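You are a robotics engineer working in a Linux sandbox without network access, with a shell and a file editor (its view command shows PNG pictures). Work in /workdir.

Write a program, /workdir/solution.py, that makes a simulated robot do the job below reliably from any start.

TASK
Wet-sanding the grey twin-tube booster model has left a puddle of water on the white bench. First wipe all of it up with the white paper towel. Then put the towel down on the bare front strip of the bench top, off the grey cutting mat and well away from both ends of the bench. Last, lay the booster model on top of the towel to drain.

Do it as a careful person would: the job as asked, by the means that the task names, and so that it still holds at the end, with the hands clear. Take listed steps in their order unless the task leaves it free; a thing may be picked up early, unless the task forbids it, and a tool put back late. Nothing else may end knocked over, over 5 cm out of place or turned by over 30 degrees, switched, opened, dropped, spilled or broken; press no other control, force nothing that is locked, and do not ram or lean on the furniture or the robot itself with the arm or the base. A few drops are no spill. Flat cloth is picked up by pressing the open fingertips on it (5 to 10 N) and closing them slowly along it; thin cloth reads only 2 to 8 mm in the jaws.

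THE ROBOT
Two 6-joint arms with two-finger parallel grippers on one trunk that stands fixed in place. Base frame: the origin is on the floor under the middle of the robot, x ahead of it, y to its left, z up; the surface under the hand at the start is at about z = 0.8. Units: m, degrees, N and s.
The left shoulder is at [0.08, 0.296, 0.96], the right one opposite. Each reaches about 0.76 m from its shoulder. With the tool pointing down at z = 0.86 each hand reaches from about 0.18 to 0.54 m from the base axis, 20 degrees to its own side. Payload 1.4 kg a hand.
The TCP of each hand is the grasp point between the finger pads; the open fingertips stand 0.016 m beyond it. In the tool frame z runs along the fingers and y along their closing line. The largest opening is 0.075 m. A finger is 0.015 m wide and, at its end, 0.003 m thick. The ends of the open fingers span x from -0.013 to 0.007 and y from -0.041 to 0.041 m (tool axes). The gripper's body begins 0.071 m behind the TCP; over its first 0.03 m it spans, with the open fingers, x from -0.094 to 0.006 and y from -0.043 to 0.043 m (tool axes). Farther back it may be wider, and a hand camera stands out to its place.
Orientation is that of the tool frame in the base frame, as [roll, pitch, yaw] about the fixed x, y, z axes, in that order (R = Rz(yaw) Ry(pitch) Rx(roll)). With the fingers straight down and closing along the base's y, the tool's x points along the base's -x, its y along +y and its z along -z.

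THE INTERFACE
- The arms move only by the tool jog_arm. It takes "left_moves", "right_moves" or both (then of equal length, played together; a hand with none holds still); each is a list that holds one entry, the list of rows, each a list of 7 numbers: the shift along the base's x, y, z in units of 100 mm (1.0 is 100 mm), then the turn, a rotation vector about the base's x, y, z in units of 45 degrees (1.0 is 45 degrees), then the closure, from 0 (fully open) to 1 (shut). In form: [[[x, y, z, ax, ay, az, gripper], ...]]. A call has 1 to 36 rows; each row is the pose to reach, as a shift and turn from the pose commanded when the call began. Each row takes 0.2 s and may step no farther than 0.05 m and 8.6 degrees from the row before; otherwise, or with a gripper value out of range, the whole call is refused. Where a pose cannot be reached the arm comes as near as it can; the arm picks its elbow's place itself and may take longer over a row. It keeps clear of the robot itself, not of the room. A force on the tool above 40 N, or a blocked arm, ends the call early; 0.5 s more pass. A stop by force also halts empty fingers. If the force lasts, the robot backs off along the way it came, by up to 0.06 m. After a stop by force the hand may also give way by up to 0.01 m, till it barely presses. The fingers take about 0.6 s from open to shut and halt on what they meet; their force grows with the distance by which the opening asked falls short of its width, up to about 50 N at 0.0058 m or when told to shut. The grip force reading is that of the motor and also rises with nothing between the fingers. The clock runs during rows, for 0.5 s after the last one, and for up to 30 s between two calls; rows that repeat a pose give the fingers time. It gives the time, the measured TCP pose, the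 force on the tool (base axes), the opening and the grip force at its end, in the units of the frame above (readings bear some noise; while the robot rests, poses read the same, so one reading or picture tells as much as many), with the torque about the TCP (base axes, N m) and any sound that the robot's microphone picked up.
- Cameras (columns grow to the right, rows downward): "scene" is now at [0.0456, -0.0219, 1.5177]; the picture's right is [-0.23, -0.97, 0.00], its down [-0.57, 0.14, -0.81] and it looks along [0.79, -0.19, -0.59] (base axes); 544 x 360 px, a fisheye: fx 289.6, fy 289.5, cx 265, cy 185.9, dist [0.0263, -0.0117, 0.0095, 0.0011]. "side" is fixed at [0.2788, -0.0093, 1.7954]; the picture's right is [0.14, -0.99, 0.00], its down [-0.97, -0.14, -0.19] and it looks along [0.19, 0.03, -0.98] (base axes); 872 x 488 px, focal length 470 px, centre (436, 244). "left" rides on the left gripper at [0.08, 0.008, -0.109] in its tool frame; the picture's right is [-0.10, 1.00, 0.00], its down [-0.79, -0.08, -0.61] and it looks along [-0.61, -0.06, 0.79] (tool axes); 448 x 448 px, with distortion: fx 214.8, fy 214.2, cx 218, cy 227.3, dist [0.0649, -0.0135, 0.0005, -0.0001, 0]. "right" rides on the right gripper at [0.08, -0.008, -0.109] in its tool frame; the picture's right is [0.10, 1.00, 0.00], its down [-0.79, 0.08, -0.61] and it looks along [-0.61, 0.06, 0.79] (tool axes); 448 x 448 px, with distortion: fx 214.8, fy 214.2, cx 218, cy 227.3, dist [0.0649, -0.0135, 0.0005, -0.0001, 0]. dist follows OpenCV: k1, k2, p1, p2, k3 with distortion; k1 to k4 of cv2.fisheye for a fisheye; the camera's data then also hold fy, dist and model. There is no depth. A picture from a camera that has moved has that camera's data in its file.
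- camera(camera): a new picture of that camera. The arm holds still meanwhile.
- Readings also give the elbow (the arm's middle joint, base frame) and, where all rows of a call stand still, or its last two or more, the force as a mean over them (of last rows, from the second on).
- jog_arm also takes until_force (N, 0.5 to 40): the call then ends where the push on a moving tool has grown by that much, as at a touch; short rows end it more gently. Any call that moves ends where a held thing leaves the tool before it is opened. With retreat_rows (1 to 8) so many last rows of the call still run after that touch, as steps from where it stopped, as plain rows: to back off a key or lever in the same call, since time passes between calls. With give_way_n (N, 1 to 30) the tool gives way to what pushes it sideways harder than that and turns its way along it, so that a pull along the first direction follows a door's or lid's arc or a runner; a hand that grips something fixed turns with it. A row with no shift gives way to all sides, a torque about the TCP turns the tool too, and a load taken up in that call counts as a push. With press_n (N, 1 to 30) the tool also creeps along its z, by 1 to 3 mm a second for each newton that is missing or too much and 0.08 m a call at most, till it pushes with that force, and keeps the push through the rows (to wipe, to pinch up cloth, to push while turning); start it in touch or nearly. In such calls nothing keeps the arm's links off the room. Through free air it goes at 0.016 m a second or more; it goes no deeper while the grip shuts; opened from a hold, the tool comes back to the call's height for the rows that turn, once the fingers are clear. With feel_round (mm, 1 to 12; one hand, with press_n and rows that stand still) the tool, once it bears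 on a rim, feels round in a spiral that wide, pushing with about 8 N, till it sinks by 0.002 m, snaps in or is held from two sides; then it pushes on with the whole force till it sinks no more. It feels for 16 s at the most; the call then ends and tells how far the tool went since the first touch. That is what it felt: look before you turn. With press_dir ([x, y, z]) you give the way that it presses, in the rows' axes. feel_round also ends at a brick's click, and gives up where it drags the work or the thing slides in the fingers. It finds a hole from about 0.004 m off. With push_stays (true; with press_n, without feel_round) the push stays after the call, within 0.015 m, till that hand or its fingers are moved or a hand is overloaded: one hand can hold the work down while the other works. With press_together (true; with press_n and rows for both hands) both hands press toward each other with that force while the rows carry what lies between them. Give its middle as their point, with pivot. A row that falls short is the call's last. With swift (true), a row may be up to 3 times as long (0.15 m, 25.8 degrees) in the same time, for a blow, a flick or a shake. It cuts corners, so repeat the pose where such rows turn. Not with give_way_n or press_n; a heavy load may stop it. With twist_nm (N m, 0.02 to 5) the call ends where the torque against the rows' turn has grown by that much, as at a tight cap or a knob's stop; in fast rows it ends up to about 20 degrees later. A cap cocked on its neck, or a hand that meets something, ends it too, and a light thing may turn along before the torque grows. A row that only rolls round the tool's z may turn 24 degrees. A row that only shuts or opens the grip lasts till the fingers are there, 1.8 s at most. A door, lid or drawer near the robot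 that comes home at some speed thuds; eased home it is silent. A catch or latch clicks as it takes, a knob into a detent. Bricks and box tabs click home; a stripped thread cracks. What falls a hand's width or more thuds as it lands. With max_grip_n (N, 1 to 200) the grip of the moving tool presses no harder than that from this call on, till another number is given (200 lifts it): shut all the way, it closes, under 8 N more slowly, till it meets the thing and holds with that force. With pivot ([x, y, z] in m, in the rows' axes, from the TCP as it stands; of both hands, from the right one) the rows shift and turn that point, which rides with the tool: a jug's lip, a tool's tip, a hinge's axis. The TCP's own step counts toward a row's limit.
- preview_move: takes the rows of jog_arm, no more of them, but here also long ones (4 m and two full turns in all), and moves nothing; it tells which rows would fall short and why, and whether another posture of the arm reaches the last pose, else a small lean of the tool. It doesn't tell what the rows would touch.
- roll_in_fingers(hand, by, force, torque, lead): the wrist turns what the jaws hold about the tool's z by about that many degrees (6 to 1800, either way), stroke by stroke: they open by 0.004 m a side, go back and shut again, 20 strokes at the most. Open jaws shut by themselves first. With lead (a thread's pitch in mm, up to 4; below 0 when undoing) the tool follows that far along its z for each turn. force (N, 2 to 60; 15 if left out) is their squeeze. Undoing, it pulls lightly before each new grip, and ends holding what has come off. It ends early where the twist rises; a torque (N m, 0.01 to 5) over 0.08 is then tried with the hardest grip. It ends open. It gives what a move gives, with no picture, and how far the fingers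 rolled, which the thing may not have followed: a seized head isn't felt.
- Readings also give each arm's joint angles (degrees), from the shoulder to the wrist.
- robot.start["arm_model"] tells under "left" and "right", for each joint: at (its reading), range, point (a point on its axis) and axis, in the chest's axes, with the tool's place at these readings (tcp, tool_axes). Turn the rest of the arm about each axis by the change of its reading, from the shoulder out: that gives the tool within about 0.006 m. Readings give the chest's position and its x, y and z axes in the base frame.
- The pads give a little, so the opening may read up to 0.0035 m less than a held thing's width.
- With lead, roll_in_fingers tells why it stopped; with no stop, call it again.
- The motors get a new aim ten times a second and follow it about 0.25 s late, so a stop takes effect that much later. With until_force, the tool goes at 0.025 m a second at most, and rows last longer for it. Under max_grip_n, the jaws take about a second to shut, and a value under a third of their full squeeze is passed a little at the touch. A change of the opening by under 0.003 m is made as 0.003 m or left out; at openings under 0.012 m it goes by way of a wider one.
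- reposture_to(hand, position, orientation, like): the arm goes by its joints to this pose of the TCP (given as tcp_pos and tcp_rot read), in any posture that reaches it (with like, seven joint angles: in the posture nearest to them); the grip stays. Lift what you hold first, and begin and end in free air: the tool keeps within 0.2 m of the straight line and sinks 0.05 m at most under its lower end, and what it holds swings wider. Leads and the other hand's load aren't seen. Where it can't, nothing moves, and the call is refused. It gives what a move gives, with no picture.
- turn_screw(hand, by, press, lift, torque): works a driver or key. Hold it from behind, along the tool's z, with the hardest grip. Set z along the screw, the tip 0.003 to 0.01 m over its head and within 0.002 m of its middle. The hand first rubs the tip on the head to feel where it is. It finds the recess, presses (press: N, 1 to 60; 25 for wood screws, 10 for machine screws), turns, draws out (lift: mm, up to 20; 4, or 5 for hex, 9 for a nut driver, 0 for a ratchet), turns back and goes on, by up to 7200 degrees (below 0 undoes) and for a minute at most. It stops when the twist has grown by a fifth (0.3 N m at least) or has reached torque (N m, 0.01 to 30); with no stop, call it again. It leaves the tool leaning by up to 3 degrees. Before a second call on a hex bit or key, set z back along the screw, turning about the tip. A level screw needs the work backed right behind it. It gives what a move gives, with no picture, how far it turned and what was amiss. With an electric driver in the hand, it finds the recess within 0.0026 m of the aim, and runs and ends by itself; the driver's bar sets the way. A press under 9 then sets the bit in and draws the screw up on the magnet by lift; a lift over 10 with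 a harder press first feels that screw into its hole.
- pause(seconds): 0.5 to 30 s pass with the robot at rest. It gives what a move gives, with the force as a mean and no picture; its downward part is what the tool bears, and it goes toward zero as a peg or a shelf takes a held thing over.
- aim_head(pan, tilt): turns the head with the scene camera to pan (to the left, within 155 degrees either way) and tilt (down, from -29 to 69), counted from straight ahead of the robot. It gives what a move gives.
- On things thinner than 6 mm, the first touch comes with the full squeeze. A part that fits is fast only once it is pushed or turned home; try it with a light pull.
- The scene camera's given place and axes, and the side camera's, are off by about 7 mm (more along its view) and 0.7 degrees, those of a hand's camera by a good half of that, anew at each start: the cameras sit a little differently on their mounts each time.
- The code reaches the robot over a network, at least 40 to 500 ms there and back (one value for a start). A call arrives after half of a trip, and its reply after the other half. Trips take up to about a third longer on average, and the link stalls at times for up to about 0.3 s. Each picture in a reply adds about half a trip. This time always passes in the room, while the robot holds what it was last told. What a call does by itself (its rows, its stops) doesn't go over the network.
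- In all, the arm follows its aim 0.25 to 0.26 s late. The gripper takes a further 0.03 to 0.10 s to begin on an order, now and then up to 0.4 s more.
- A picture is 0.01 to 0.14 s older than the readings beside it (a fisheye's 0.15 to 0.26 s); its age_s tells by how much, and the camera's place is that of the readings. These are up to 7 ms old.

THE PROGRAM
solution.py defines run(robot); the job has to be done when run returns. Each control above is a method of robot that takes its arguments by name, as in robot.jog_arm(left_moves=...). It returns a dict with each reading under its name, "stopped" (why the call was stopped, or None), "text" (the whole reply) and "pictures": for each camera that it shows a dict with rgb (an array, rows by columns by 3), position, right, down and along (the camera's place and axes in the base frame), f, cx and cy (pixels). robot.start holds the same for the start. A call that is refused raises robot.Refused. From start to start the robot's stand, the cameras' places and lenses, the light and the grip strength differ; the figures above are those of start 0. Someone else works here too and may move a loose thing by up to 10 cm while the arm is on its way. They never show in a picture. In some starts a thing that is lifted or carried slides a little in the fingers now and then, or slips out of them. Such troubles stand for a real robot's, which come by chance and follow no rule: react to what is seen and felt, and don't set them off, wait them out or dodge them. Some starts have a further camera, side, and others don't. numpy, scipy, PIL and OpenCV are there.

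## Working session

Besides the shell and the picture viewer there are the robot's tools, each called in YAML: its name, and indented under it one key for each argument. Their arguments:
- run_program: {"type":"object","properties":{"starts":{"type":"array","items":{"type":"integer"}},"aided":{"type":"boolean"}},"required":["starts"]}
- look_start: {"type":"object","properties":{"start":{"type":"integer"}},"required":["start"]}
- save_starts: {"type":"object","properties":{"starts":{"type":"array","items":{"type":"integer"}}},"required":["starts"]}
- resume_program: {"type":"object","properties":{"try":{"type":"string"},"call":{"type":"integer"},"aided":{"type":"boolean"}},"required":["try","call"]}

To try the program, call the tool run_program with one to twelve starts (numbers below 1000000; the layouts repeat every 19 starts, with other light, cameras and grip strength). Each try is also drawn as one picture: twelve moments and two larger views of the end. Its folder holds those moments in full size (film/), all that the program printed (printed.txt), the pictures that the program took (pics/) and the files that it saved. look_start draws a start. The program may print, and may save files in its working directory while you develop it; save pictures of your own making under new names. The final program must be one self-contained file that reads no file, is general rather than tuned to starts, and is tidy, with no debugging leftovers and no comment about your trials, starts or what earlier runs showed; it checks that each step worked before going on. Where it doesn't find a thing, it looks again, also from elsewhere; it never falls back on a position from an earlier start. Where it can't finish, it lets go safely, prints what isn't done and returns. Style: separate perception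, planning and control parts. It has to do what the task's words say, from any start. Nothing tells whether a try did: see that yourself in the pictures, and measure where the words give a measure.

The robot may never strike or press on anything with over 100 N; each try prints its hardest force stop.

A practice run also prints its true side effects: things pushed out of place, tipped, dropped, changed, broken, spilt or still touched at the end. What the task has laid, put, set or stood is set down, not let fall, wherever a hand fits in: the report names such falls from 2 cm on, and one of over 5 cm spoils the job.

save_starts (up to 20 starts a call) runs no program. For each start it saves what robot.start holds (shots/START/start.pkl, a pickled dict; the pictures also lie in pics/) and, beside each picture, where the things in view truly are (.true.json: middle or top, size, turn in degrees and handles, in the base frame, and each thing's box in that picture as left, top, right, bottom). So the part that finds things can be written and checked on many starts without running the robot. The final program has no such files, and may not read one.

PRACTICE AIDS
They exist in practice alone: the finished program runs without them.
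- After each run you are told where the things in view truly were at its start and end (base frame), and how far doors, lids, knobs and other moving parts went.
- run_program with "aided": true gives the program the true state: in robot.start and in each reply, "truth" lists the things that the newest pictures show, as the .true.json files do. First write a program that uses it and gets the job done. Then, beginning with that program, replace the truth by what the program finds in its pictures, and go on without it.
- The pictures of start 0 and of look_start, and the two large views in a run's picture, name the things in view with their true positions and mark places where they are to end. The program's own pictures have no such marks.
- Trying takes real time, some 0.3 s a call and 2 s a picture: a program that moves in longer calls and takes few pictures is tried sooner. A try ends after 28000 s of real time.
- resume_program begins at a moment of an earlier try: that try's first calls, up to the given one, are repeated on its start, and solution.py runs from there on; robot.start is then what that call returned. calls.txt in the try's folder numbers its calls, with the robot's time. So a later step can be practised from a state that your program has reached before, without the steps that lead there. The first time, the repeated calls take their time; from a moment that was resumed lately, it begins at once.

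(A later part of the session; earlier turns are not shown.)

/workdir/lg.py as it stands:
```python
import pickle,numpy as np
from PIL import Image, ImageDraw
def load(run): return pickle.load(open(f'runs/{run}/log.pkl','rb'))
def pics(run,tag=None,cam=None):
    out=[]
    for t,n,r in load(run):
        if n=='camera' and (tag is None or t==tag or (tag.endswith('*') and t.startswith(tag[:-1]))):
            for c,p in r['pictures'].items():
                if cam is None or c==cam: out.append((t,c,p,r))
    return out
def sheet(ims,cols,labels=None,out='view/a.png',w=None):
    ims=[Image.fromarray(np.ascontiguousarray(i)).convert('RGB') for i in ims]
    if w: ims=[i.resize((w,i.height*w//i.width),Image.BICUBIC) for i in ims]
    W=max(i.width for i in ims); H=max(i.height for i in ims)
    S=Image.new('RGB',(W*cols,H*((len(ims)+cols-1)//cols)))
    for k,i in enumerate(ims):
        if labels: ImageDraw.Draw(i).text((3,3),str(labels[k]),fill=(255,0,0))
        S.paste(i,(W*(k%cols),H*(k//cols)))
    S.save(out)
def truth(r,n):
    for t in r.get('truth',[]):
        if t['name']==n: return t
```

View /workdir/view/a.png

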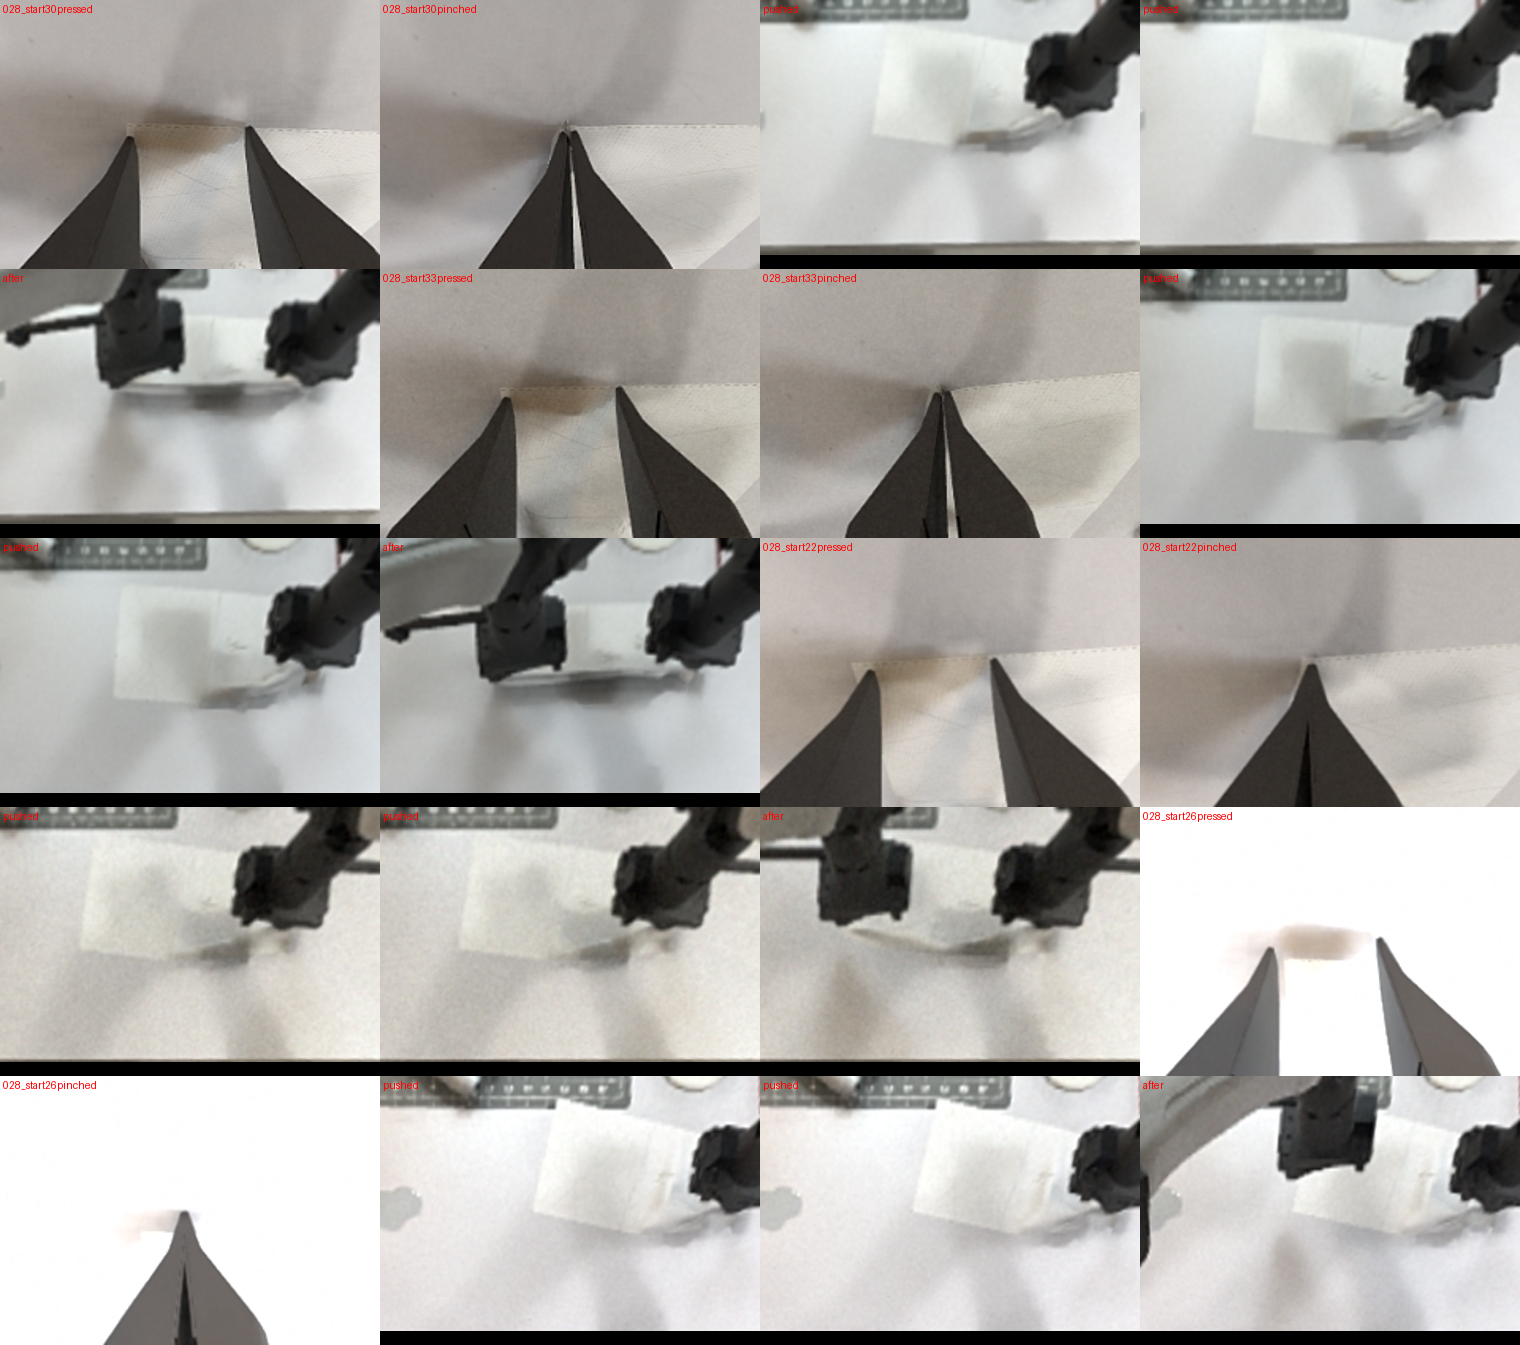

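```bash
cd /workdir && cat > t.py <<'E'
from lg import *
import glob,os
from scipy.spatial.transform import Rotation
for run in [os.path.basename(p) for p in sorted(glob.glob('runs/0[12]*')) if int(os.path.basename(p)[:3])>=15 and int(os.path.basename(p)[:3]) not in(16,17,27)]:
    log=load(run); J=[]
    for i,(t,n,r) in enumerate(log):
        if n=='jog_arm': J.append(r)
        if n=='camera' and t=='pressed': h=list(r['pictures'])[0]; pre,pr=J[-2],J[-1]
        if n=='camera' and t=='pinched' and h=='left':
            R=Rotation.from_euler('xyz',pr[h+'_tcp_rot'],degrees=True).as_matrix(); y=R[:,1]; x=np.cross(y,[0,0,1]); 
            T=lambda s:np.array(s[h+'_torque'])@x; F=lambda s:np.array(s[h+'_ft_force'])
            print(run,h,'op %.3f'%pr[h+'_opening'],'Tx free %5.2f press %5.2f shut %5.2f'%(T(pre),T(pr),T(J[-1])),'Fz %.1f Fy %4.1f'%(F(pr)[2],F(pr)@y),'share %5.2f'%(T(pr)/F(pr)[2]/(pr[h+'_opening']/2)),'readroll %.1f'%np.degrees(y[2]),'OK' if J[-1][h+'_opening']>0.0002 else 'MISS')
E
python t.py
```

```text
015_start30 left op 0.036 Tx free -0.01 press -0.01 shut -0.00 Fz 3.1 Fy  0.8 share -0.16 readroll 0.3 MISS
015_start31 left op 0.036 Tx free -0.03 press -0.01 shut  0.02 Fz 1.2 Fy  0.2 share -0.29 readroll 0.0 MISS
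015_start32 left op 0.036 Tx free -0.03 press -0.06 shut  0.03 Fz 4.8 Fy  0.0 share -0.70 readroll -0.2 OK
015_start33 left op 0.036 Tx free -0.06 press -0.02 shut -0.02 Fz 3.5 Fy -0.0 share -0.36 readroll -0.2 MISS
018_start30 left op 0.048 Tx free -0.02 press  0.12 shut -0.04 Fz 6.6 Fy -0.6 share  0.75 readroll -1.3 OK
019_start30 left op 0.036 Tx free -0.09 press -0.12 shut -0.07 Fz 5.3 Fy  0.7 share -1.22 readroll 2.2 MISS
020_start30 left op 0.066 Tx free -0.06 press  0.14 shut  0.03 Fz 6.7 Fy -0.2 share  0.64 readroll -0.2 OK
021_start20 left op 0.060 Tx free -0.04 press  0.16 shut -0.03 Fz 6.2 Fy -1.3 share  0.84 readroll -0.4 OK
021_start21 left op 0.060 Tx free  0.01 press  0.19 shut  0.08 Fz 7.2 Fy -0.3 share  0.88 readroll -3.5 OK
021_start22 left op 0.060 Tx free -0.01 press  0.17 shut  0.06 Fz 7.4 Fy -1.3 share  0.78 readroll -3.9 MISS
021_start23 left op 0.060 Tx free -0.10 press  0.11 shut -0.09 Fz 6.3 Fy -0.4 share  0.56 readroll 1.1 OK
021_start26 left op 0.060 Tx free  0.05 press  0.19 shut  0.11 Fz 6.6 Fy -0.7 share  0.94 readroll -4.1 MISS
021_start27 left op 0.060 Tx free  0.04 press  0.21 shut  0.11 Fz 6.3 Fy -1.7 share  1.08 readroll -3.2 OK
021_start31 left op 0.060 Tx free -0.02 press -0.06 shut  0.05 Fz 4.2 Fy -1.2 share -0.51 readroll -5.0 OK
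021_start33 left op 0.060 Tx free  0.00 press  0.16 shut  0.01 Fz 6.3 Fy -0.7 share  0.86 readroll -0.7 MISS
022_start22 left op 0.051 Tx free  0.07 press  0.12 shut -0.01 Fz 6.6 Fy -1.3 share  0.70 readroll -1.9 OK
023_start26 left op 0.050 Tx free  0.02 press  0.17 shut -0.03 Fz 6.1 Fy  0.1 share  1.13 readroll -1.2 OK
024_start33 left op 0.051 Tx free -0.09 press  0.06 shut -0.02 Fz 5.7 Fy  0.7 share  0.41 readroll 0.2 OK
025_start30 left op 0.051 Tx free -0.13 press -0.13 shut -0.06 Fz 5.7 Fy -0.0 share -0.90 readroll 1.6 OK
026_start30 left op 0.051 Tx free -0.02 press -0.00 shut -0.05 Fz 7.3 Fy -0.3 share -0.01 readroll 1.5 OK
028_start22 left op 0.046 Tx free  0.02 press -0.21 shut -0.08 Fz 6.9 Fy  3.4 share -1.33 readroll 1.2 MISS
028_start26 left op 0.046 Tx free -0.02 press  0.03 shut -0.02 Fz -1.4 Fy  2.1 share -0.84 readroll -1.2 MISS
028_start30 left op 0.046 Tx free -0.03 press -0.18 shut -0.04 Fz 6.4 Fy  4.6 share -1.21 readroll 1.2 OK
028_start33 left op 0.046 Tx free  0.02 press -0.13 shut -0.10 Fz 6.3 Fy  2.2 share -0.86 readroll 1.1 OK
```

```bash
cd /workdir && ls && cat src/a_head.py && cat src/t_base.py && cat src/t_pinch.py && cat mk.sh
```

```text
camlib.py
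crops.py
ctl0.py
dump.py
kin.py
lg.py
mk.sh
mont.py
pics
plate.py
probe_lib.py
runs
shots
solution.py
src
start0
t.py
t_run.py
tilt.py
tops.py
view
vp.py
import cv2
import numpy as np
from scipy import ndimage
from scipy.optimize import least_squares, minimize
from scipy.spatial.transform import Rotation

HANDS = ("left", "right")
BENCH_Z = 0.8
TOWEL_SIZE = (0.28, 0.155)
TUBE_LENGTH, TUBE_RADIUS, TUBE_SPACING = 0.222, 0.015, 0.044
MAX_OPENING = 0.075
FINGERTIP = np.array([-0.003, 0.0, 0.016])      # middle of the fingertips, in the tool frame
UP = np.array([0.0, 0.0, 1.0])


def heading(angle):
    """Level unit vector for an angle in degrees."""
    return np.array([np.cos(np.radians(angle)), np.sin(np.radians(angle)), 0.0])


def bearing(vector):
    return np.degrees(np.arctan2(vector[1], vector[0]))


def wrap(angle, period=360):
    return (angle + period / 2) % period - period / 2


def level(vector):
    return np.array([vector[0], vector[1], 0.0])


def unit(vector):
    return vector / np.linalg.norm(vector)


def tool_axes(yaw, lean=0.0, towards=None):
    """Fingers down, closing across `yaw`, their tips swung by `lean` in the direction `towards`."""
    upright = Rotation.from_euler("z", yaw, degrees=True).as_matrix() @ np.diag([-1.0, 1.0, -1.0])
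    hinge = heading((yaw if towards is None else towards) - 90)
    return Rotation.from_rotvec(np.radians(lean) * hinge).as_matrix() @ upright
import pickle,time
np.set_printoptions(precision=4,suppress=True,linewidth=160)
class Log:
    def __init__(s,r): s._r=r; s.log=[('start',{},r.start)]; s.start=r.start; s.Refused=r.Refused; s.tag=''; s.loud=False
    def __getattr__(s,n):
        f=getattr(s._r,n)
        def g(**k):
            r=f(**k); s.log.append((s.tag,n,r))
            if n=='jog_arm' and s.loud:
                for h in HANDS:
                    if h+'_moves' in k:
                        print(s.tag,h[0],'t',r['clock'],'p',r[h+'_tcp_pos'],'F',r[h+'_ft_force'],'op',r[h+'_opening'],r[h+'_grip_force'],r['stopped'] or '',[x for x in r['text'].split('\n') if ':' not in x[:24] and 'allow' not in x] or '')
            return r
        return g
def truth(r,n):
    for t in r.get('truth',[]):
        if t['name']==n: return {k:v for k,v in t.items() if k not in('box','corners','name')}
class Arms:
    def __init__(self, robot):
        self.robot, self.state = robot, robot.start
        self.aim = {hand: self.pose(hand) for hand in HANDS}
        self.grip = {hand: 0.0 for hand in HANDS}
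    def pose(self, hand):
        return (np.array(self.state[hand + "_tcp_pos"]),
                Rotation.from_euler("xyz", self.state[hand + "_tcp_rot"], degrees=True).as_matrix())
    def opening(self, hand):
        return self.state[hand + "_opening"]
    def play(self, paths, **options):
        for first in range(0, max(map(len, paths.values())), 36):
            moves = {}
            for hand, path in paths.items():
                place, axes = self.aim[hand]
                part = path[first:first + 36]
                moves[hand + "_moves"] = [[[*map(float, (p - place) * 10), *map(float, Rotation.from_matrix(R @ axes.T).as_rotvec(degrees=True) / 45), float(g)] for p, R, g in part]]
                self.aim[hand], self.grip[hand] = part[-1][:2], part[-1][2]
            self.state = self.robot.jog_arm(**moves, **options)
            if self.state["stopped"] or "out of reach" in self.state["text"]:
                self.aim.update({hand: self.pose(hand) for hand in paths})
                return False
        return True
    def move(self, ways, speed, opening=None, **options):
        paths = {hand: [] for hand in ways}
        here = {hand: self.aim[hand] for hand in ways}
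        for goals in zip(*ways.values()):
            legs = {hand: (p - here[hand][0], Rotation.from_matrix(R @ here[hand][1].T).as_rotvec()) for hand, (p, R) in zip(ways, goals)}
            rows = int(np.ceil(max(max(np.linalg.norm(shift) / (0.2 * speed), np.degrees(np.linalg.norm(turn)) / 7, 1) for shift, turn in legs.values())))
            for hand, (shift, turn) in legs.items():
                grip = self.grip[hand] if opening is None else 1 - opening / MAX_OPENING
                paths[hand] += [(here[hand][0] + shift * t, Rotation.from_rotvec(turn * t).as_matrix() @ here[hand][1], grip) for t in np.arange(1, rows + 1) / rows]
                here[hand] = paths[hand][-1][:2]
        return self.play(paths, **options)
    def fingers(self, hands, openings, **options):
        return self.play({hand: [(*self.aim[hand], 1 - o / MAX_OPENING) for o in openings] for hand in hands}, **options)
PARK={'left':(np.array([0.25,0.45,1.0]),tool_axes(0)),'right':(np.array([0.25,-0.45,1.0]),tool_axes(0))}
SH={'left':np.array([0.06,0.3,0]),'right':np.array([0.06,-0.3,0])}
def true_roll(a,x,h):
    v,sup,_=tilt(Cam(x['pictures'][h])); R=Rotation.from_rotvec(v).as_matrix()@a.pose(h)[1]
    return np.degrees(np.arcsin(R[2,1]))
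def attempt(r,a,h,op,inside,roll,F,npress,back=0.0,lean=24,edge=0.02,nc=5):
    def towel(): return truth(r.camera(camera='scene'),'paper towel')
    D,C,B,A=np.array(towel()['own_corners'])
    if h=='left': K=B; v=unit(level(A-B)); u=np.cross(UP,v); u*=np.sign(u@(C-B)); yaw=bearing(v)
    else: K=A; u=unit(level(D-A)); v=unit(level(B-A)); yaw=bearing(v)+5
    tip=K+(op/2+inside)*u+edge*v; R=tool_axes(yaw,lean);  p=tip-R@FINGERTIP; p[2]=BENCH_Z+0.08
    a.move({h:[(p,R)]},0.2,op); a.move({h:[(p-0.04*UP,R)]},0.08); r.tag='hover'; r0=true_roll(a,r.camera(camera=h),h)
    if roll is not None:
        R2=Rotation.from_rotvec(np.radians(roll-r0)*heading(yaw)).as_matrix()@R; p=p+(R-R2)@FINGERTIP; p[2]=BENCH_Z+0.08; R=R2
    a.move({h:[(p-0.048*UP+back*0.004*heading(yaw),R)]},0.08)
    P=dict(press_n=F,press_dir=[float(x) for x in unit(-UP-back*unit(level(p-SH[h])))])
    a.fingers([h],[op]*npress,**P); s1=a.state; r.tag='pressed'; r1=true_roll(a,r.camera(camera=h),h)
    a.fingers([h],np.linspace(op,0,nc+1)[1:],**P); s2=a.state; r.tag='pinched'; r2=true_roll(a,r.camera(camera=h),h)
    a.move({h:[(a.aim[h][0]+0.05*UP,R)]},0.08); a.aim[h]=(a.pose(h)[0]+0.005*UP,R); o=a.opening(h)
    r.tag='after'; T=towel(); K2=np.array(T['own_corners'][2 if h=='left' else 3])
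    print(h,(op,inside,roll,F,npress,back),'OK ' if o>0.0002 else 'MISS',o,'roll %.1f %.1f %.1f'%(r0,r1,r2),'Fz',s1[h+'_ft_force'][2],s2[h+'_ft_force'][2],'slide',[round(1000*(np.array(s[h+'_tcp_pos'])-p)@heading(yaw)) for s in(s1,s2)],'dt',round(s2['clock']-s1['clock'],1),'dK',((K2-K)*1000).round(),T['lies_open'])
    return o>0.0002
def run(robot):
    r=Log(robot); t0=time.time()
    try:
        a=Arms(r); a.move({h:[PARK[h]] for h in HANDS},0.22,0.0); a.state=r.aim_head(pan=0,tilt=52)
        if attempt(r,a,'right',*VARIANT[0],lean=20):
            p=a.pose('right')[0]; y=p[1]
            Q=np.array([0.45,y-0.045,0.828])
            way=[(np.array([0.36,y-0.035,0.828]),tool_axes(20,12)),(np.array([0.235,y-0.055,0.828]),tool_axes(28,8))]
            way+=[(Q-0.215*heading(t),tool_axes(t+20,5)) for t in (15,30,45,58,66)]
            a.move({'right':way},0.09); r.tag='pushed'; T=truth(r.camera(camera='scene'),'paper towel'); print(a.pose('right')[0],T['own_corners'],T['lies_open'])
            attempt(r,a,'left',*VARIANT[1],**VARIANT[2])
    finally:
        pickle.dump(r.log,open('log.pkl','wb')); print('real',round(time.time()-t0))
(cat src/a_head.py src/t_base.py src/t_tilt.py src/t_pinch.py; echo "VARIANT=$1") > solution.py
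```

```bash
cd /workdir && cat src/t_aided.py && cat lg.py && cat kin.py && cat camlib.py && cat vp.py
```

```text
import pickle,time
np.set_printoptions(precision=4,suppress=True,linewidth=160)
class Log:
    def __init__(s,r): s._r=r; s.log=[('start',{},r.start)]; s.start=r.start; s.Refused=r.Refused; s.tag=''
    def __getattr__(s,n):
        f=getattr(s._r,n)
        def g(**k):
            r=f(**k); s.log.append((s.tag,n,r))
            if n=='jog_arm':
                for h in HANDS:
                    if h+'_moves' in k:
                        print(s.tag,h[0],'t',r['clock'],'p',r[h+'_tcp_pos'],'F',r[h+'_ft_force'],'op',r[h+'_opening'],r[h+'_grip_force'],r['stopped'] or '',[x for x in r['text'].split('\n') if ':' not in x[:24] and 'allow' not in x] or '')
            return r
        return g
def truth(r,n):
    for t in r.get('truth',[]):
        if t['name']==n: return {k:v for k,v in t.items() if k not in('box','corners','name')}
class Arms:
    def __init__(self, robot):
        self.robot, self.state = robot, robot.start
        self.aim = {hand: self.pose(hand) for hand in HANDS}
        self.grip = {hand: 0.0 for hand in HANDS}
    def pose(self, hand):
        return (np.array(self.state[hand + "_tcp_pos"]),
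                Rotation.from_euler("xyz", self.state[hand + "_tcp_rot"], degrees=True).as_matrix())
    def opening(self, hand):
        return self.state[hand + "_opening"]
    def play(self, paths, **options):
        for first in range(0, max(map(len, paths.values())), 36):
            moves = {}
            for hand, path in paths.items():
                place, axes = self.aim[hand]
                part = path[first:first + 36]
                moves[hand + "_moves"] = [[[*map(float, (p - place) * 10), *map(float, Rotation.from_matrix(R @ axes.T).as_rotvec(degrees=True) / 45), float(g)] for p, R, g in part]]
                self.aim[hand], self.grip[hand] = part[-1][:2], part[-1][2]
            self.state = self.robot.jog_arm(**moves, **options)
            if self.state["stopped"] or "out of reach" in self.state["text"]:
                self.aim.update({hand: self.pose(hand) for hand in paths})
                return False
        return True
    def move(self, ways, speed, opening=None, **options):
        paths = {hand: [] for hand in ways}
        here = {hand: self.aim[hand] for hand in ways}
        for goals in zip(*ways.values()):
            legs = {hand: (p - here[hand][0], Rotation.from_matrix(R @ here[hand][1].T).as_rotvec()) for hand, (p, R) in zip(ways, goals)}
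            rows = int(np.ceil(max(max(np.linalg.norm(shift) / (0.2 * speed), np.degrees(np.linalg.norm(turn)) / 7, 1) for shift, turn in legs.values())))
            for hand, (shift, turn) in legs.items():
                grip = self.grip[hand] if opening is None else 1 - opening / MAX_OPENING
                paths[hand] += [(here[hand][0] + shift * t, Rotation.from_rotvec(turn * t).as_matrix() @ here[hand][1], grip) for t in np.arange(1, rows + 1) / rows]
                here[hand] = paths[hand][-1][:2]
        return self.play(paths, **options)
    def fingers(self, hands, openings, **options):
        return self.play({hand: [(*self.aim[hand], 1 - o / MAX_OPENING) for o in openings] for hand in hands}, **options)
PARK={'left':(np.array([0.25,0.45,1.0]),tool_axes(0)),'right':(np.array([0.25,-0.45,1.0]),tool_axes(0))}
SH={'left':np.array([0.06,0.3,0]),'right':np.array([0.06,-0.3,0])}
def job(r):
    a=Arms(r)
    def look(tag,c):
        r.tag=tag; x=r.camera(camera=c); print('  look',tag,c,truth(x,'paper towel') if c=='scene' else '',truth(x,'twin booster model') if 'boo' in tag else ''); return x
    def park(*hs): r.tag='park'; a.move({h:[PARK[h]] for h in hs},0.22)
    r.tag='park0'; a.move({h:[PARK[h]] for h in HANDS},0.22,0.0); a.state=r.aim_head(pan=0,tilt=52)
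    s=look('survey','scene'); T=truth(s,'paper towel'); y0=truth(s,'bench front')['centre'][1] if 'centre' in truth(s,'bench front') else truth(s,'bench front')['top'][1]
    def pinch(h,plan,op,T):
        for z,sp in((0.11,0.2),(0.035,0.08)):
            for k in range(3):
                tip,R=plan(T); tip=tip-0.004*unit(level(tip-SH[h])); p=tip-R@FINGERTIP; p[2]=BENCH_Z+z
                r.tag='hover'; a.move({h:[(p,R)]},sp,op); T2=truth(look('hover%d'%(z*1000),h),'paper towel') or T
                moved=np.linalg.norm(np.subtract(T2['centre'],T['centre'])); T=T2
                if moved<0.01: break
                print('MOVED',moved)
        e=level(p-a.pose(h)[0]); a.aim[h]=a.aim[h]
        P=dict(press_n=6,press_dir=[0,0,-1]); r.tag='press'
        a.fingers([h],[op]*10,**P); look('pressed',h); r.tag='close'; a.fingers([h],np.linspace(op,0,6)[1:],**P); look('pinched',h)
        r.tag='lift'; a.move({h:[(a.aim[h][0]+0.05*UP,R)]},0.08); a.aim[h]=(a.pose(h)[0]+0.005*UP,R)
        return a.opening(h)>0.0002,R
    def planA(T):
        D,C,B,A=np.array(T['own_corners']); u=unit(level(B-A)); v=unit(level(D-A))
        return A+0.020*u+0.028*v, tool_axes(bearing(u)+5,20)
    def planB(T):
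        D,C,B,A=np.array(T['own_corners']); u=unit(level(A-B)); v=unit(level(C-B))
        return B+0.028*u+0.020*v, tool_axes(bearing(v),24)
    ok,R=pinch('right',planA,0.036,T)
    if not ok: print('MISSED A'); return
    p=a.pose('right')[0]; r.tag='pull'
    a.move({'right':[(np.array([p[0]-0.085,p[1]-0.09,0.828]),tool_axes(25,15)),(np.array([0.26,p[1]-0.18,0.828]),tool_axes(50,10))]},0.075)
    T=truth(look('pulled','scene'),'paper towel'); look('pulled','right')
    if a.opening('right')<0.0002: print('LOST A'); return
    ok,R=pinch('left',planB,0.036,T)
    if not ok: print('MISSED B'); return
    tips={h:a.pose(h)[0]+a.pose(h)[1]@FINGERTIP for h in HANDS}
    want=np.linalg.norm(level(tips['left']-tips['right']))-0.002; span=want-0.004; print('span',want)
    def now(): return np.linalg.norm(level(np.subtract(*[a.pose(h)[0]+a.pose(h)[1]@FINGERTIP for h in HANDS])))
    RR={'left':tool_axes(0,12),'right':tool_axes(80,31,52)}
    def both(*w): return {h:[(np.array([x,y+sg*span/2,BENCH_Z+z])-RR[h]@FINGERTIP,RR[h]) for x,y,z in w] for h,sg in zip(HANDS,(1,-1))}
    def go(tag,sp,*w):
        nonlocal span
        r.tag=tag; a.move(both(*w),sp); e=want-now(); print('   SPAN',tag,'cmd',round(span-want,4),'meas',round(-e,4)); span=min(span+0.7*e,want+0.02)
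        if min(a.opening(h) for h in HANDS)<0.0002: print('LOST'); look('lost','scene'); raise RuntimeError('lost')
    ym=(tips['left'][1]+tips['right'][1])/2; py=y0+0.14; y1=py+0.02; y2=py-0.065
    go('up',0.08,(0.30,ym,0.16)); go('over',0.12,(0.245,ym+0.06,0.16),(0.245,y1,0.16))
    go('lay',0.05,(0.245,y1,0.13),(0.35,y1,0.004)); go('wipe',0.02,(0.43,y1,0.004)); a.state=r.pause(seconds=6); go('wipe',0.02,(0.485,y1,0.004))
    go('rise',0.04,(0.475,y1,0.08),(0.45,y1,0.16)); look('between','scene'); look('between','left'); look('between','right')
    go('lay2',0.05,(0.47,y2,0.155)); go('lay2',0.05,(0.47,y2,0.125),(0.37,y2,0.004)); go('wipe2',0.02,(0.32,y2,0.004)); go('wipe2',0.02,(0.26,y2,0.004)); look('wiped','scene')
    r.tag='open'; a.fingers(HANDS,[0.01,0.02,0.03,0.03])
    r.tag='clear'; a.move({h:[(a.aim[h][0]+0.07*UP,a.aim[h][1]),PARK[h]] for h in HANDS},0.15)
    s=look('laid boo','scene'); T=truth(s,'paper towel'); B=truth(s,'twin booster model')
    h='left'; r.tag='inspect'; a.move({h:[(np.array([0.27,T['centre'][1],0.95]),tool_axes(-90,20,0))]},0.2); look('inspect',h)
    for back,sp in((0.10,0.2),(0.045,0.08)):
        for k in range(3):
            yaw=wrap(B['yaw']+126,180)-126; n=heading(yaw+90); c=np.array(B['centre'])-0.022*n; R=tool_axes(yaw,20,yaw+90); z=R[:,2]
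            r.tag='over'; a.move({h:[(c-back*z,R)]},sp,0.044); B2=truth(look('boo%d'%(back*1000),h),'twin booster model') or B
            moved=np.linalg.norm(np.subtract(B2['centre'],B['centre'])); B=B2
            if moved<0.01: break
            print('MOVED',moved)
    e=a.pose(h)[0]-a.aim[h][0]; r.tag='down'
    a.move({h:[(c-0.008*z-e,R)]},0.03); look('boo down',h); r.tag='close'
    a.fingers([h],[0]*7,max_grip_n=15); look('boo held',h); r.tag='lift'
    a.move({h:[(a.aim[h][0]+0.06*UP,R)]},0.06); look('boo lifted',h); T=truth(look('boo lifted','scene'),'paper towel') or T
    t=np.array(T['centre']); t[2]=0.817; t[0]-=0.027; R2=tool_axes(-90,20,0); z2=R2[:,2]; r.tag='carry'
    a.move({h:[(t+0.05*UP,R2)]},0.1); look('boo over',h); r.tag='lower'
    a.move({h:[(t-0.008*z2-0.010*UP,R2)]},0.025); look('boo low',h); r.tag='open'
    a.fingers([h],[0.036,0.042,0.042,0.042]); r.tag='away'
    a.move({h:[(a.aim[h][0]-0.06*z2,R2)]},0.06); look('boo left',h); park(h); look('end boo','scene')
def run(robot):
    r=Log(robot); t0=time.time()
    try: job(r)
    except RuntimeError as e: print(e)
    finally:
        pickle.dump(r.log,open('log.pkl','wb')); print(' '*1900,'real',time.time()-t0)
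import pickle,numpy as np
from PIL import Image, ImageDraw
def load(run): return pickle.load(open(f'runs/{run}/log.pkl','rb'))
def pics(run,tag=None,cam=None):
    out=[]
    for t,n,r in load(run):
        if n=='camera' and (tag is None or t==tag or (tag.endswith('*') and t.startswith(tag[:-1]))):
            for c,p in r['pictures'].items():
                if cam is None or c==cam: out.append((t,c,p,r))
    return out
def sheet(ims,cols,labels=None,out='view/a.png',w=None):
    ims=[Image.fromarray(np.ascontiguousarray(i)).convert('RGB') for i in ims]
    if w: ims=[i.resize((w,i.height*w//i.width),Image.BICUBIC) for i in ims]
    W=max(i.width for i in ims); H=max(i.height for i in ims)
    S=Image.new('RGB',(W*cols,H*((len(ims)+cols-1)//cols)))
    for k,i in enumerate(ims):
        if labels: ImageDraw.Draw(i).text((3,3),str(labels[k]),fill=(255,0,0))
        S.paste(i,(W*(k%cols),H*(k//cols)))
    S.save(out)
def truth(r,n):
    for t in r.get('truth',[]):
        if t['name']==n: return t
import numpy as np, pickle
from scipy.spatial.transform import Rotation as Rot
from scipy.optimize import least_squares
class Arm:
    def __init__(s,m,chest):
        k=[i for i,a in enumerate(m['axis']) if np.linalg.norm(a)>.5]
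        s.k=k
        s.at=np.array(m['at'])[k]; s.rng=np.array(m['range'])[k]
        s.pt=np.array(m['point'])[k]+chest; s.ax=np.array(m['axis'])[k]; s.ax/=np.linalg.norm(s.ax,axis=1)[:,None]
        s.tcp=np.array(m['tcp'])+chest; s.R=np.array(m['tool_axes']).T
    def fk(s,q):
        R=np.eye(3);t=np.zeros(3)
        for p,a,d in zip(s.pt,s.ax,np.radians(q-s.at)):
            r=Rot.from_rotvec(a*d).as_matrix()
            t=t+R@(p-r@p); R=R@r
        return R@s.tcp+t,R@s.R
    def ik(s,p,R,q0=None):
        def f(q):
            a,b=s.fk(q); return np.r_[a-p,0.2*Rot.from_matrix(b@R.T).as_rotvec()]
        r=least_squares(f,s.at if q0 is None else q0,bounds=(s.rng[:,0],s.rng[:,1]),x_scale=50)
        return r.x,np.linalg.norm(r.fun)
def tool(yaw,lean=0,leandir=None):
    R=Rot.from_euler('z',yaw,degrees=True).as_matrix()@np.diag([-1,1,-1.])
    if leandir is None: leandir=yaw
    a=np.radians(leandir)
    return Rot.from_rotvec(np.radians(lean)*np.array([np.sin(a),-np.cos(a),0])).as_matrix()@R
d=pickle.load(open('shots/0/start.pkl','rb'))
L=Arm(d['arm_model']['left'],np.array(d['chest position']));Rr=Arm(d['arm_model']['right'],np.array(d['chest position']))
if __name__=='__main__':
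    np.set_printoptions(precision=3,suppress=True,linewidth=150)
    print(tool(0,20))
    for y in [0.046,0.146]:
      for yaw in [54,-126]:
        for lean in [0,10,20,30]:
            for along in [0,15,30]:
                R=tool(yaw,lean,-36)
                a=np.radians(54)
                R=Rot.from_rotvec(np.radians(along)*np.array([np.sin(a),-np.cos(a),0])).as_matrix()@R
                p=np.array([0.603,y,0.825])+0.021*np.array([-0.809,0.588,0])
                q,e=L.ik(p,R); print('L',y,yaw,lean,along,q,round(e,4))
    for y in [0.046,0.146]:
        for lean in [20,30,40,50]:
            p=np.array([0.603,y,0.825])-0.021*np.array([-0.809,0.588,0])
            q,e=Rr.ik(p,tool(54,lean)); print('R',y,lean,q,round(e,4))
import numpy as np, cv2
class Cam:
    def __init__(s,p):
        s.rgb=p['rgb']; s.pos=np.array(p['position'],float)
        R=np.array([p['right'],p['down'],p['along']],float); u,_,v=np.linalg.svd(R); s.R=u@v
        s.f=np.array([p['f'],p.get('fy',p['f'])]); s.c=np.array([p['cx'],p['cy']]); s.d=np.array(p.get('dist',np.zeros(5)),float); s.fish=p.get('model')=='fisheye'
    def project(s,P):
        q=(np.asarray(P,float)-s.pos)@s.R.T
        z=np.maximum(q[...,2],1e-6); x=q[...,0]/z; y=q[...,1]/z; r2=x*x+y*y; d=s.d
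        if s.fish:
            r=np.sqrt(r2)+1e-12; t=np.arctan(r); t2=t*t
            k=t*(1+t2*(d[0]+t2*(d[1]+t2*(d[2]+t2*d[3]))))/r; u,v=x*k,y*k
        else:
            r2=np.minimum(r2,3.5)
            k=1+r2*(d[0]+r2*(d[1]+r2*d[4])); u=x*k+2*d[2]*x*y+d[3]*(r2+2*x*x); v=y*k+d[2]*(r2+2*y*y)+2*d[3]*x*y
        return np.stack([u,v],-1)*s.f+s.c
    def top(s,x0,x1,y0,y1,res,z=0.8):
        xs=np.arange(x1,x0,-res); ys=np.arange(y1,y0,-res)
        X,Y=np.meshgrid(xs,ys,indexing='ij'); uv=s.project(np.stack([X,Y,np.full_like(X,z)],-1)).astype(np.float32)
        return cv2.remap(s.rgb,uv[...,0],uv[...,1],cv2.INTER_CUBIC)
from lg import *
from camlib import Cam
import sys
ims=[];lab=[]
for run in sys.argv[1:]:
    for tag in('pressed','pinched'):
        for t,c,p,r in pics(run,tag,'left'):
            ims.append(p['rgb'][120:290,100:340]); lab.append(run+t)
    for t,c,p,r in pics(run,'pushed'): ims.append(Cam(p).top(0.2,0.55,-0.42,0.1,0.002)); lab.append('pushed')
    t,c,p,r=pics(run,'after')[-1]; ims.append(Cam(p).top(0.2,0.55,-0.42,0.1,0.002)); lab.append('after')
sheet(ims,4,lab,w=380)
```

```bash
cd /workdir && cat src/t_tilt.py | head -60 && cat runs/028_start22/calls.txt | cut -c1-150 && cat runs/028_start22/printed.txt runs/028_start30/printed.txt runs/028_start33/printed.txt runs/028_start26/printed.txt
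```

```text
import numpy as np, cv2
class Cam:
    def __init__(s,p):
        s.rgb=p['rgb']; s.pos=np.array(p['position'],float)
        R=np.array([p['right'],p['down'],p['along']],float); u,_,v=np.linalg.svd(R); s.R=u@v
        s.f=np.array([p['f'],p.get('fy',p['f'])]); s.c=np.array([p['cx'],p['cy']]); s.d=np.array(p.get('dist',np.zeros(5)),float); s.fish=p.get('model')=='fisheye'
    def project(s,P):
        q=(np.asarray(P,float)-s.pos)@s.R.T
        z=np.maximum(q[...,2],1e-6); x=q[...,0]/z; y=q[...,1]/z; r2=x*x+y*y; d=s.d
        if s.fish:
            r=np.sqrt(r2)+1e-12; t=np.arctan(r); t2=t*t
            k=t*(1+t2*(d[0]+t2*(d[1]+t2*(d[2]+t2*d[3]))))/r; u,v=x*k,y*k
        else:
            r2=np.minimum(r2,3.5)
            k=1+r2*(d[0]+r2*(d[1]+r2*d[4])); u=x*k+2*d[2]*x*y+d[3]*(r2+2*x*x); v=y*k+d[2]*(r2+2*y*y)+2*d[3]*x*y
        return np.stack([u,v],-1)*s.f+s.c
    def top(s,x0,x1,y0,y1,res,z=0.8):
        xs=np.arange(x1,x0,-res); ys=np.arange(y1,y0,-res)
        X,Y=np.meshgrid(xs,ys,indexing='ij'); uv=s.project(np.stack([X,Y,np.full_like(X,z)],-1)).astype(np.float32)
        return cv2.remap(s.rgb,uv[...,0],uv[...,1],cv2.INTER_CUBIC)
def segs(cam):
    g=cv2.cvtColor(cam.rgb,cv2.COLOR_RGB2GRAY)
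    L=cv2.createLineSegmentDetector(cv2.LSD_REFINE_STD).detect(g)[0].reshape(-1,2,2)
    ln=np.linalg.norm(L[:,0]-L[:,1],axis=1); L=L[ln>12]; ln=ln[ln>12]
    K=np.array([[cam.f[0],0,cam.c[0]],[0,cam.f[1],cam.c[1]],[0,0,1]])
    u=cv2.undistortPoints(L.reshape(-1,1,2).astype(float),K,cam.d).reshape(-1,2,2)
    rays=np.concatenate([u,np.ones(u.shape[:2]+(1,))],-1)@cam.R
    rays/=np.linalg.norm(rays,axis=-1,keepdims=True)
    n=np.cross(rays[:,0],rays[:,1]); n/=np.linalg.norm(n,axis=1,keepdims=True)
    return L,ln,n,rays
def tilt(cam):
    L,ln,n,rays=segs(cam)
    g=np.radians(np.arange(-9,9.1,1.0)); G=np.stack(np.meshgrid(g,g,g),-1).reshape(-1,3)
    Rs=Rotation.from_rotvec(G).as_matrix()
    w=np.minimum(ln,60)
    def sc(Rs,s): return (np.exp(-(np.abs(np.einsum('kij,nj->kni',Rs,n)).min(-1)/np.radians(s))**2/2)*w).sum(-1)
    v=G[np.argmax(sc(Rs,0.8))]
    r=least_squares(lambda v:np.abs(n@Rotation.from_rotvec(v).as_matrix().T).min(1)*w/30,v,loss='cauchy',f_scale=0.007)
    e=np.abs(n@Rotation.from_rotvec(r.x).as_matrix().T); inl=e.min(1)<0.015
    return r.x,[int(ln[inl&(e.argmin(1)==k)].sum()) for k in range(3)],(L,inl,e.argmin(1))
1 2.4 s jog_arm
2 3.7 s aim_head
3 3.8 s camera
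4 7.1 s jog_arm
5 8.3 s jog_arm
6 8.5 s camera
7 9.6 s jog_arm
8 12.8 s jog_arm
9 12.9 s camera
10 15.6 s jog_arm
11 15.7 s camera
12 17.4 s jog_arm
13 17.5 s camera
14 24.2 s jog_arm
15 24.3 s camera
16 24.5 s camera
17 28.0 s jog_arm
18 29.2 s jog_arm
19 29.3 s camera
20 30.4 s jog_arm
21 33.6 s jog_arm
22 33.7 s camera
23 36.1 s jog_arm
24 36.2 s camera
25 37.8 s jog_arm
26 38.0 s camera
right (0.042, 0.007, None, 6, 13, 0.5) OK  0.0014 roll -0.3 -0.1 -0.4 Fz 4.7 8.2 slide [-4, 0] dt 2.8 dK [-15. -14.   3.] 0.99
[ 0.3633 -0.2734  0.8355] [[0.46, -0.306, 0.804], [0.501, -0.03, 0.801], [0.348, -0.009, 0.8], [0.34, -0.284, 0.806]] 0.97
left (0.046, 0.006, None, 6, 13, 0.4) MISS 0.0 roll 0.9 0.7 2.4 Fz 6.9 7.8 slide [-3, -2] dt 2.5 dK [19. -2.  0.] 0.92
real 91
right (0.042, 0.007, None, 6, 13, 0.5) OK  0.0016 roll 0.1 -0.2 0.4 Fz 6.3 8.8 slide [-4, 1] dt 2.8 dK [ -5. -34.   3.] 0.94
[ 0.3634 -0.3188  0.8333] [[0.454, -0.355, 0.804], [0.505, -0.08, 0.801], [0.352, -0.055, 0.8], [0.353, -0.322, 0.806]] 0.92
left (0.046, 0.006, None, 6, 13, 0.4) OK  0.0016 roll 0.3 0.7 0.9 Fz 6.4 8.0 slide [-3, -2] dt 2.8 dK [14.  7. 15.] 0.72
real 98
right (0.042, 0.007, None, 6, 13, 0.5) OK  0.0017 roll -0.0 0.6 0.1 Fz 4.5 8.9 slide [-2, 3] dt 7.5 dK [-13. -23.  12.] 0.97
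[ 0.3644 -0.32    0.8349] [[0.465, -0.351, 0.804], [0.49, -0.073, 0.801], [0.335, -0.061, 0.8], [0.345, -0.324, 0.825]] 0.95
left (0.046, 0.006, None, 6, 13, 0.4) OK  0.0017 roll 1.0 0.9 2.0 Fz 6.3 9.1 slide [-3, 1] dt 9.0 dK [16.  7. 10.] 0.72
real 127
right (0.042, 0.007, None, 6, 13, 0.5) OK  0.0017 roll 0.1 1.2 0.4 Fz 7.6 9.1 slide [-3, 3] dt 3.5 dK [-12. -23.   9.] 0.95
[ 0.3633 -0.367   0.8316] [[0.45, -0.412, 0.804], [0.519, -0.141, 0.805], [0.368, -0.108, 0.8], [0.343, -0.376, 0.81]] 0.95
left (0.046, 0.006, None, 6, 13, 0.4) MISS 0.0 roll -0.5 -1.1 -0.2 Fz -1.4 1.7 slide [-13, -12] dt 3.1 dK [0. 0. 0.] 0.94
real 102
```

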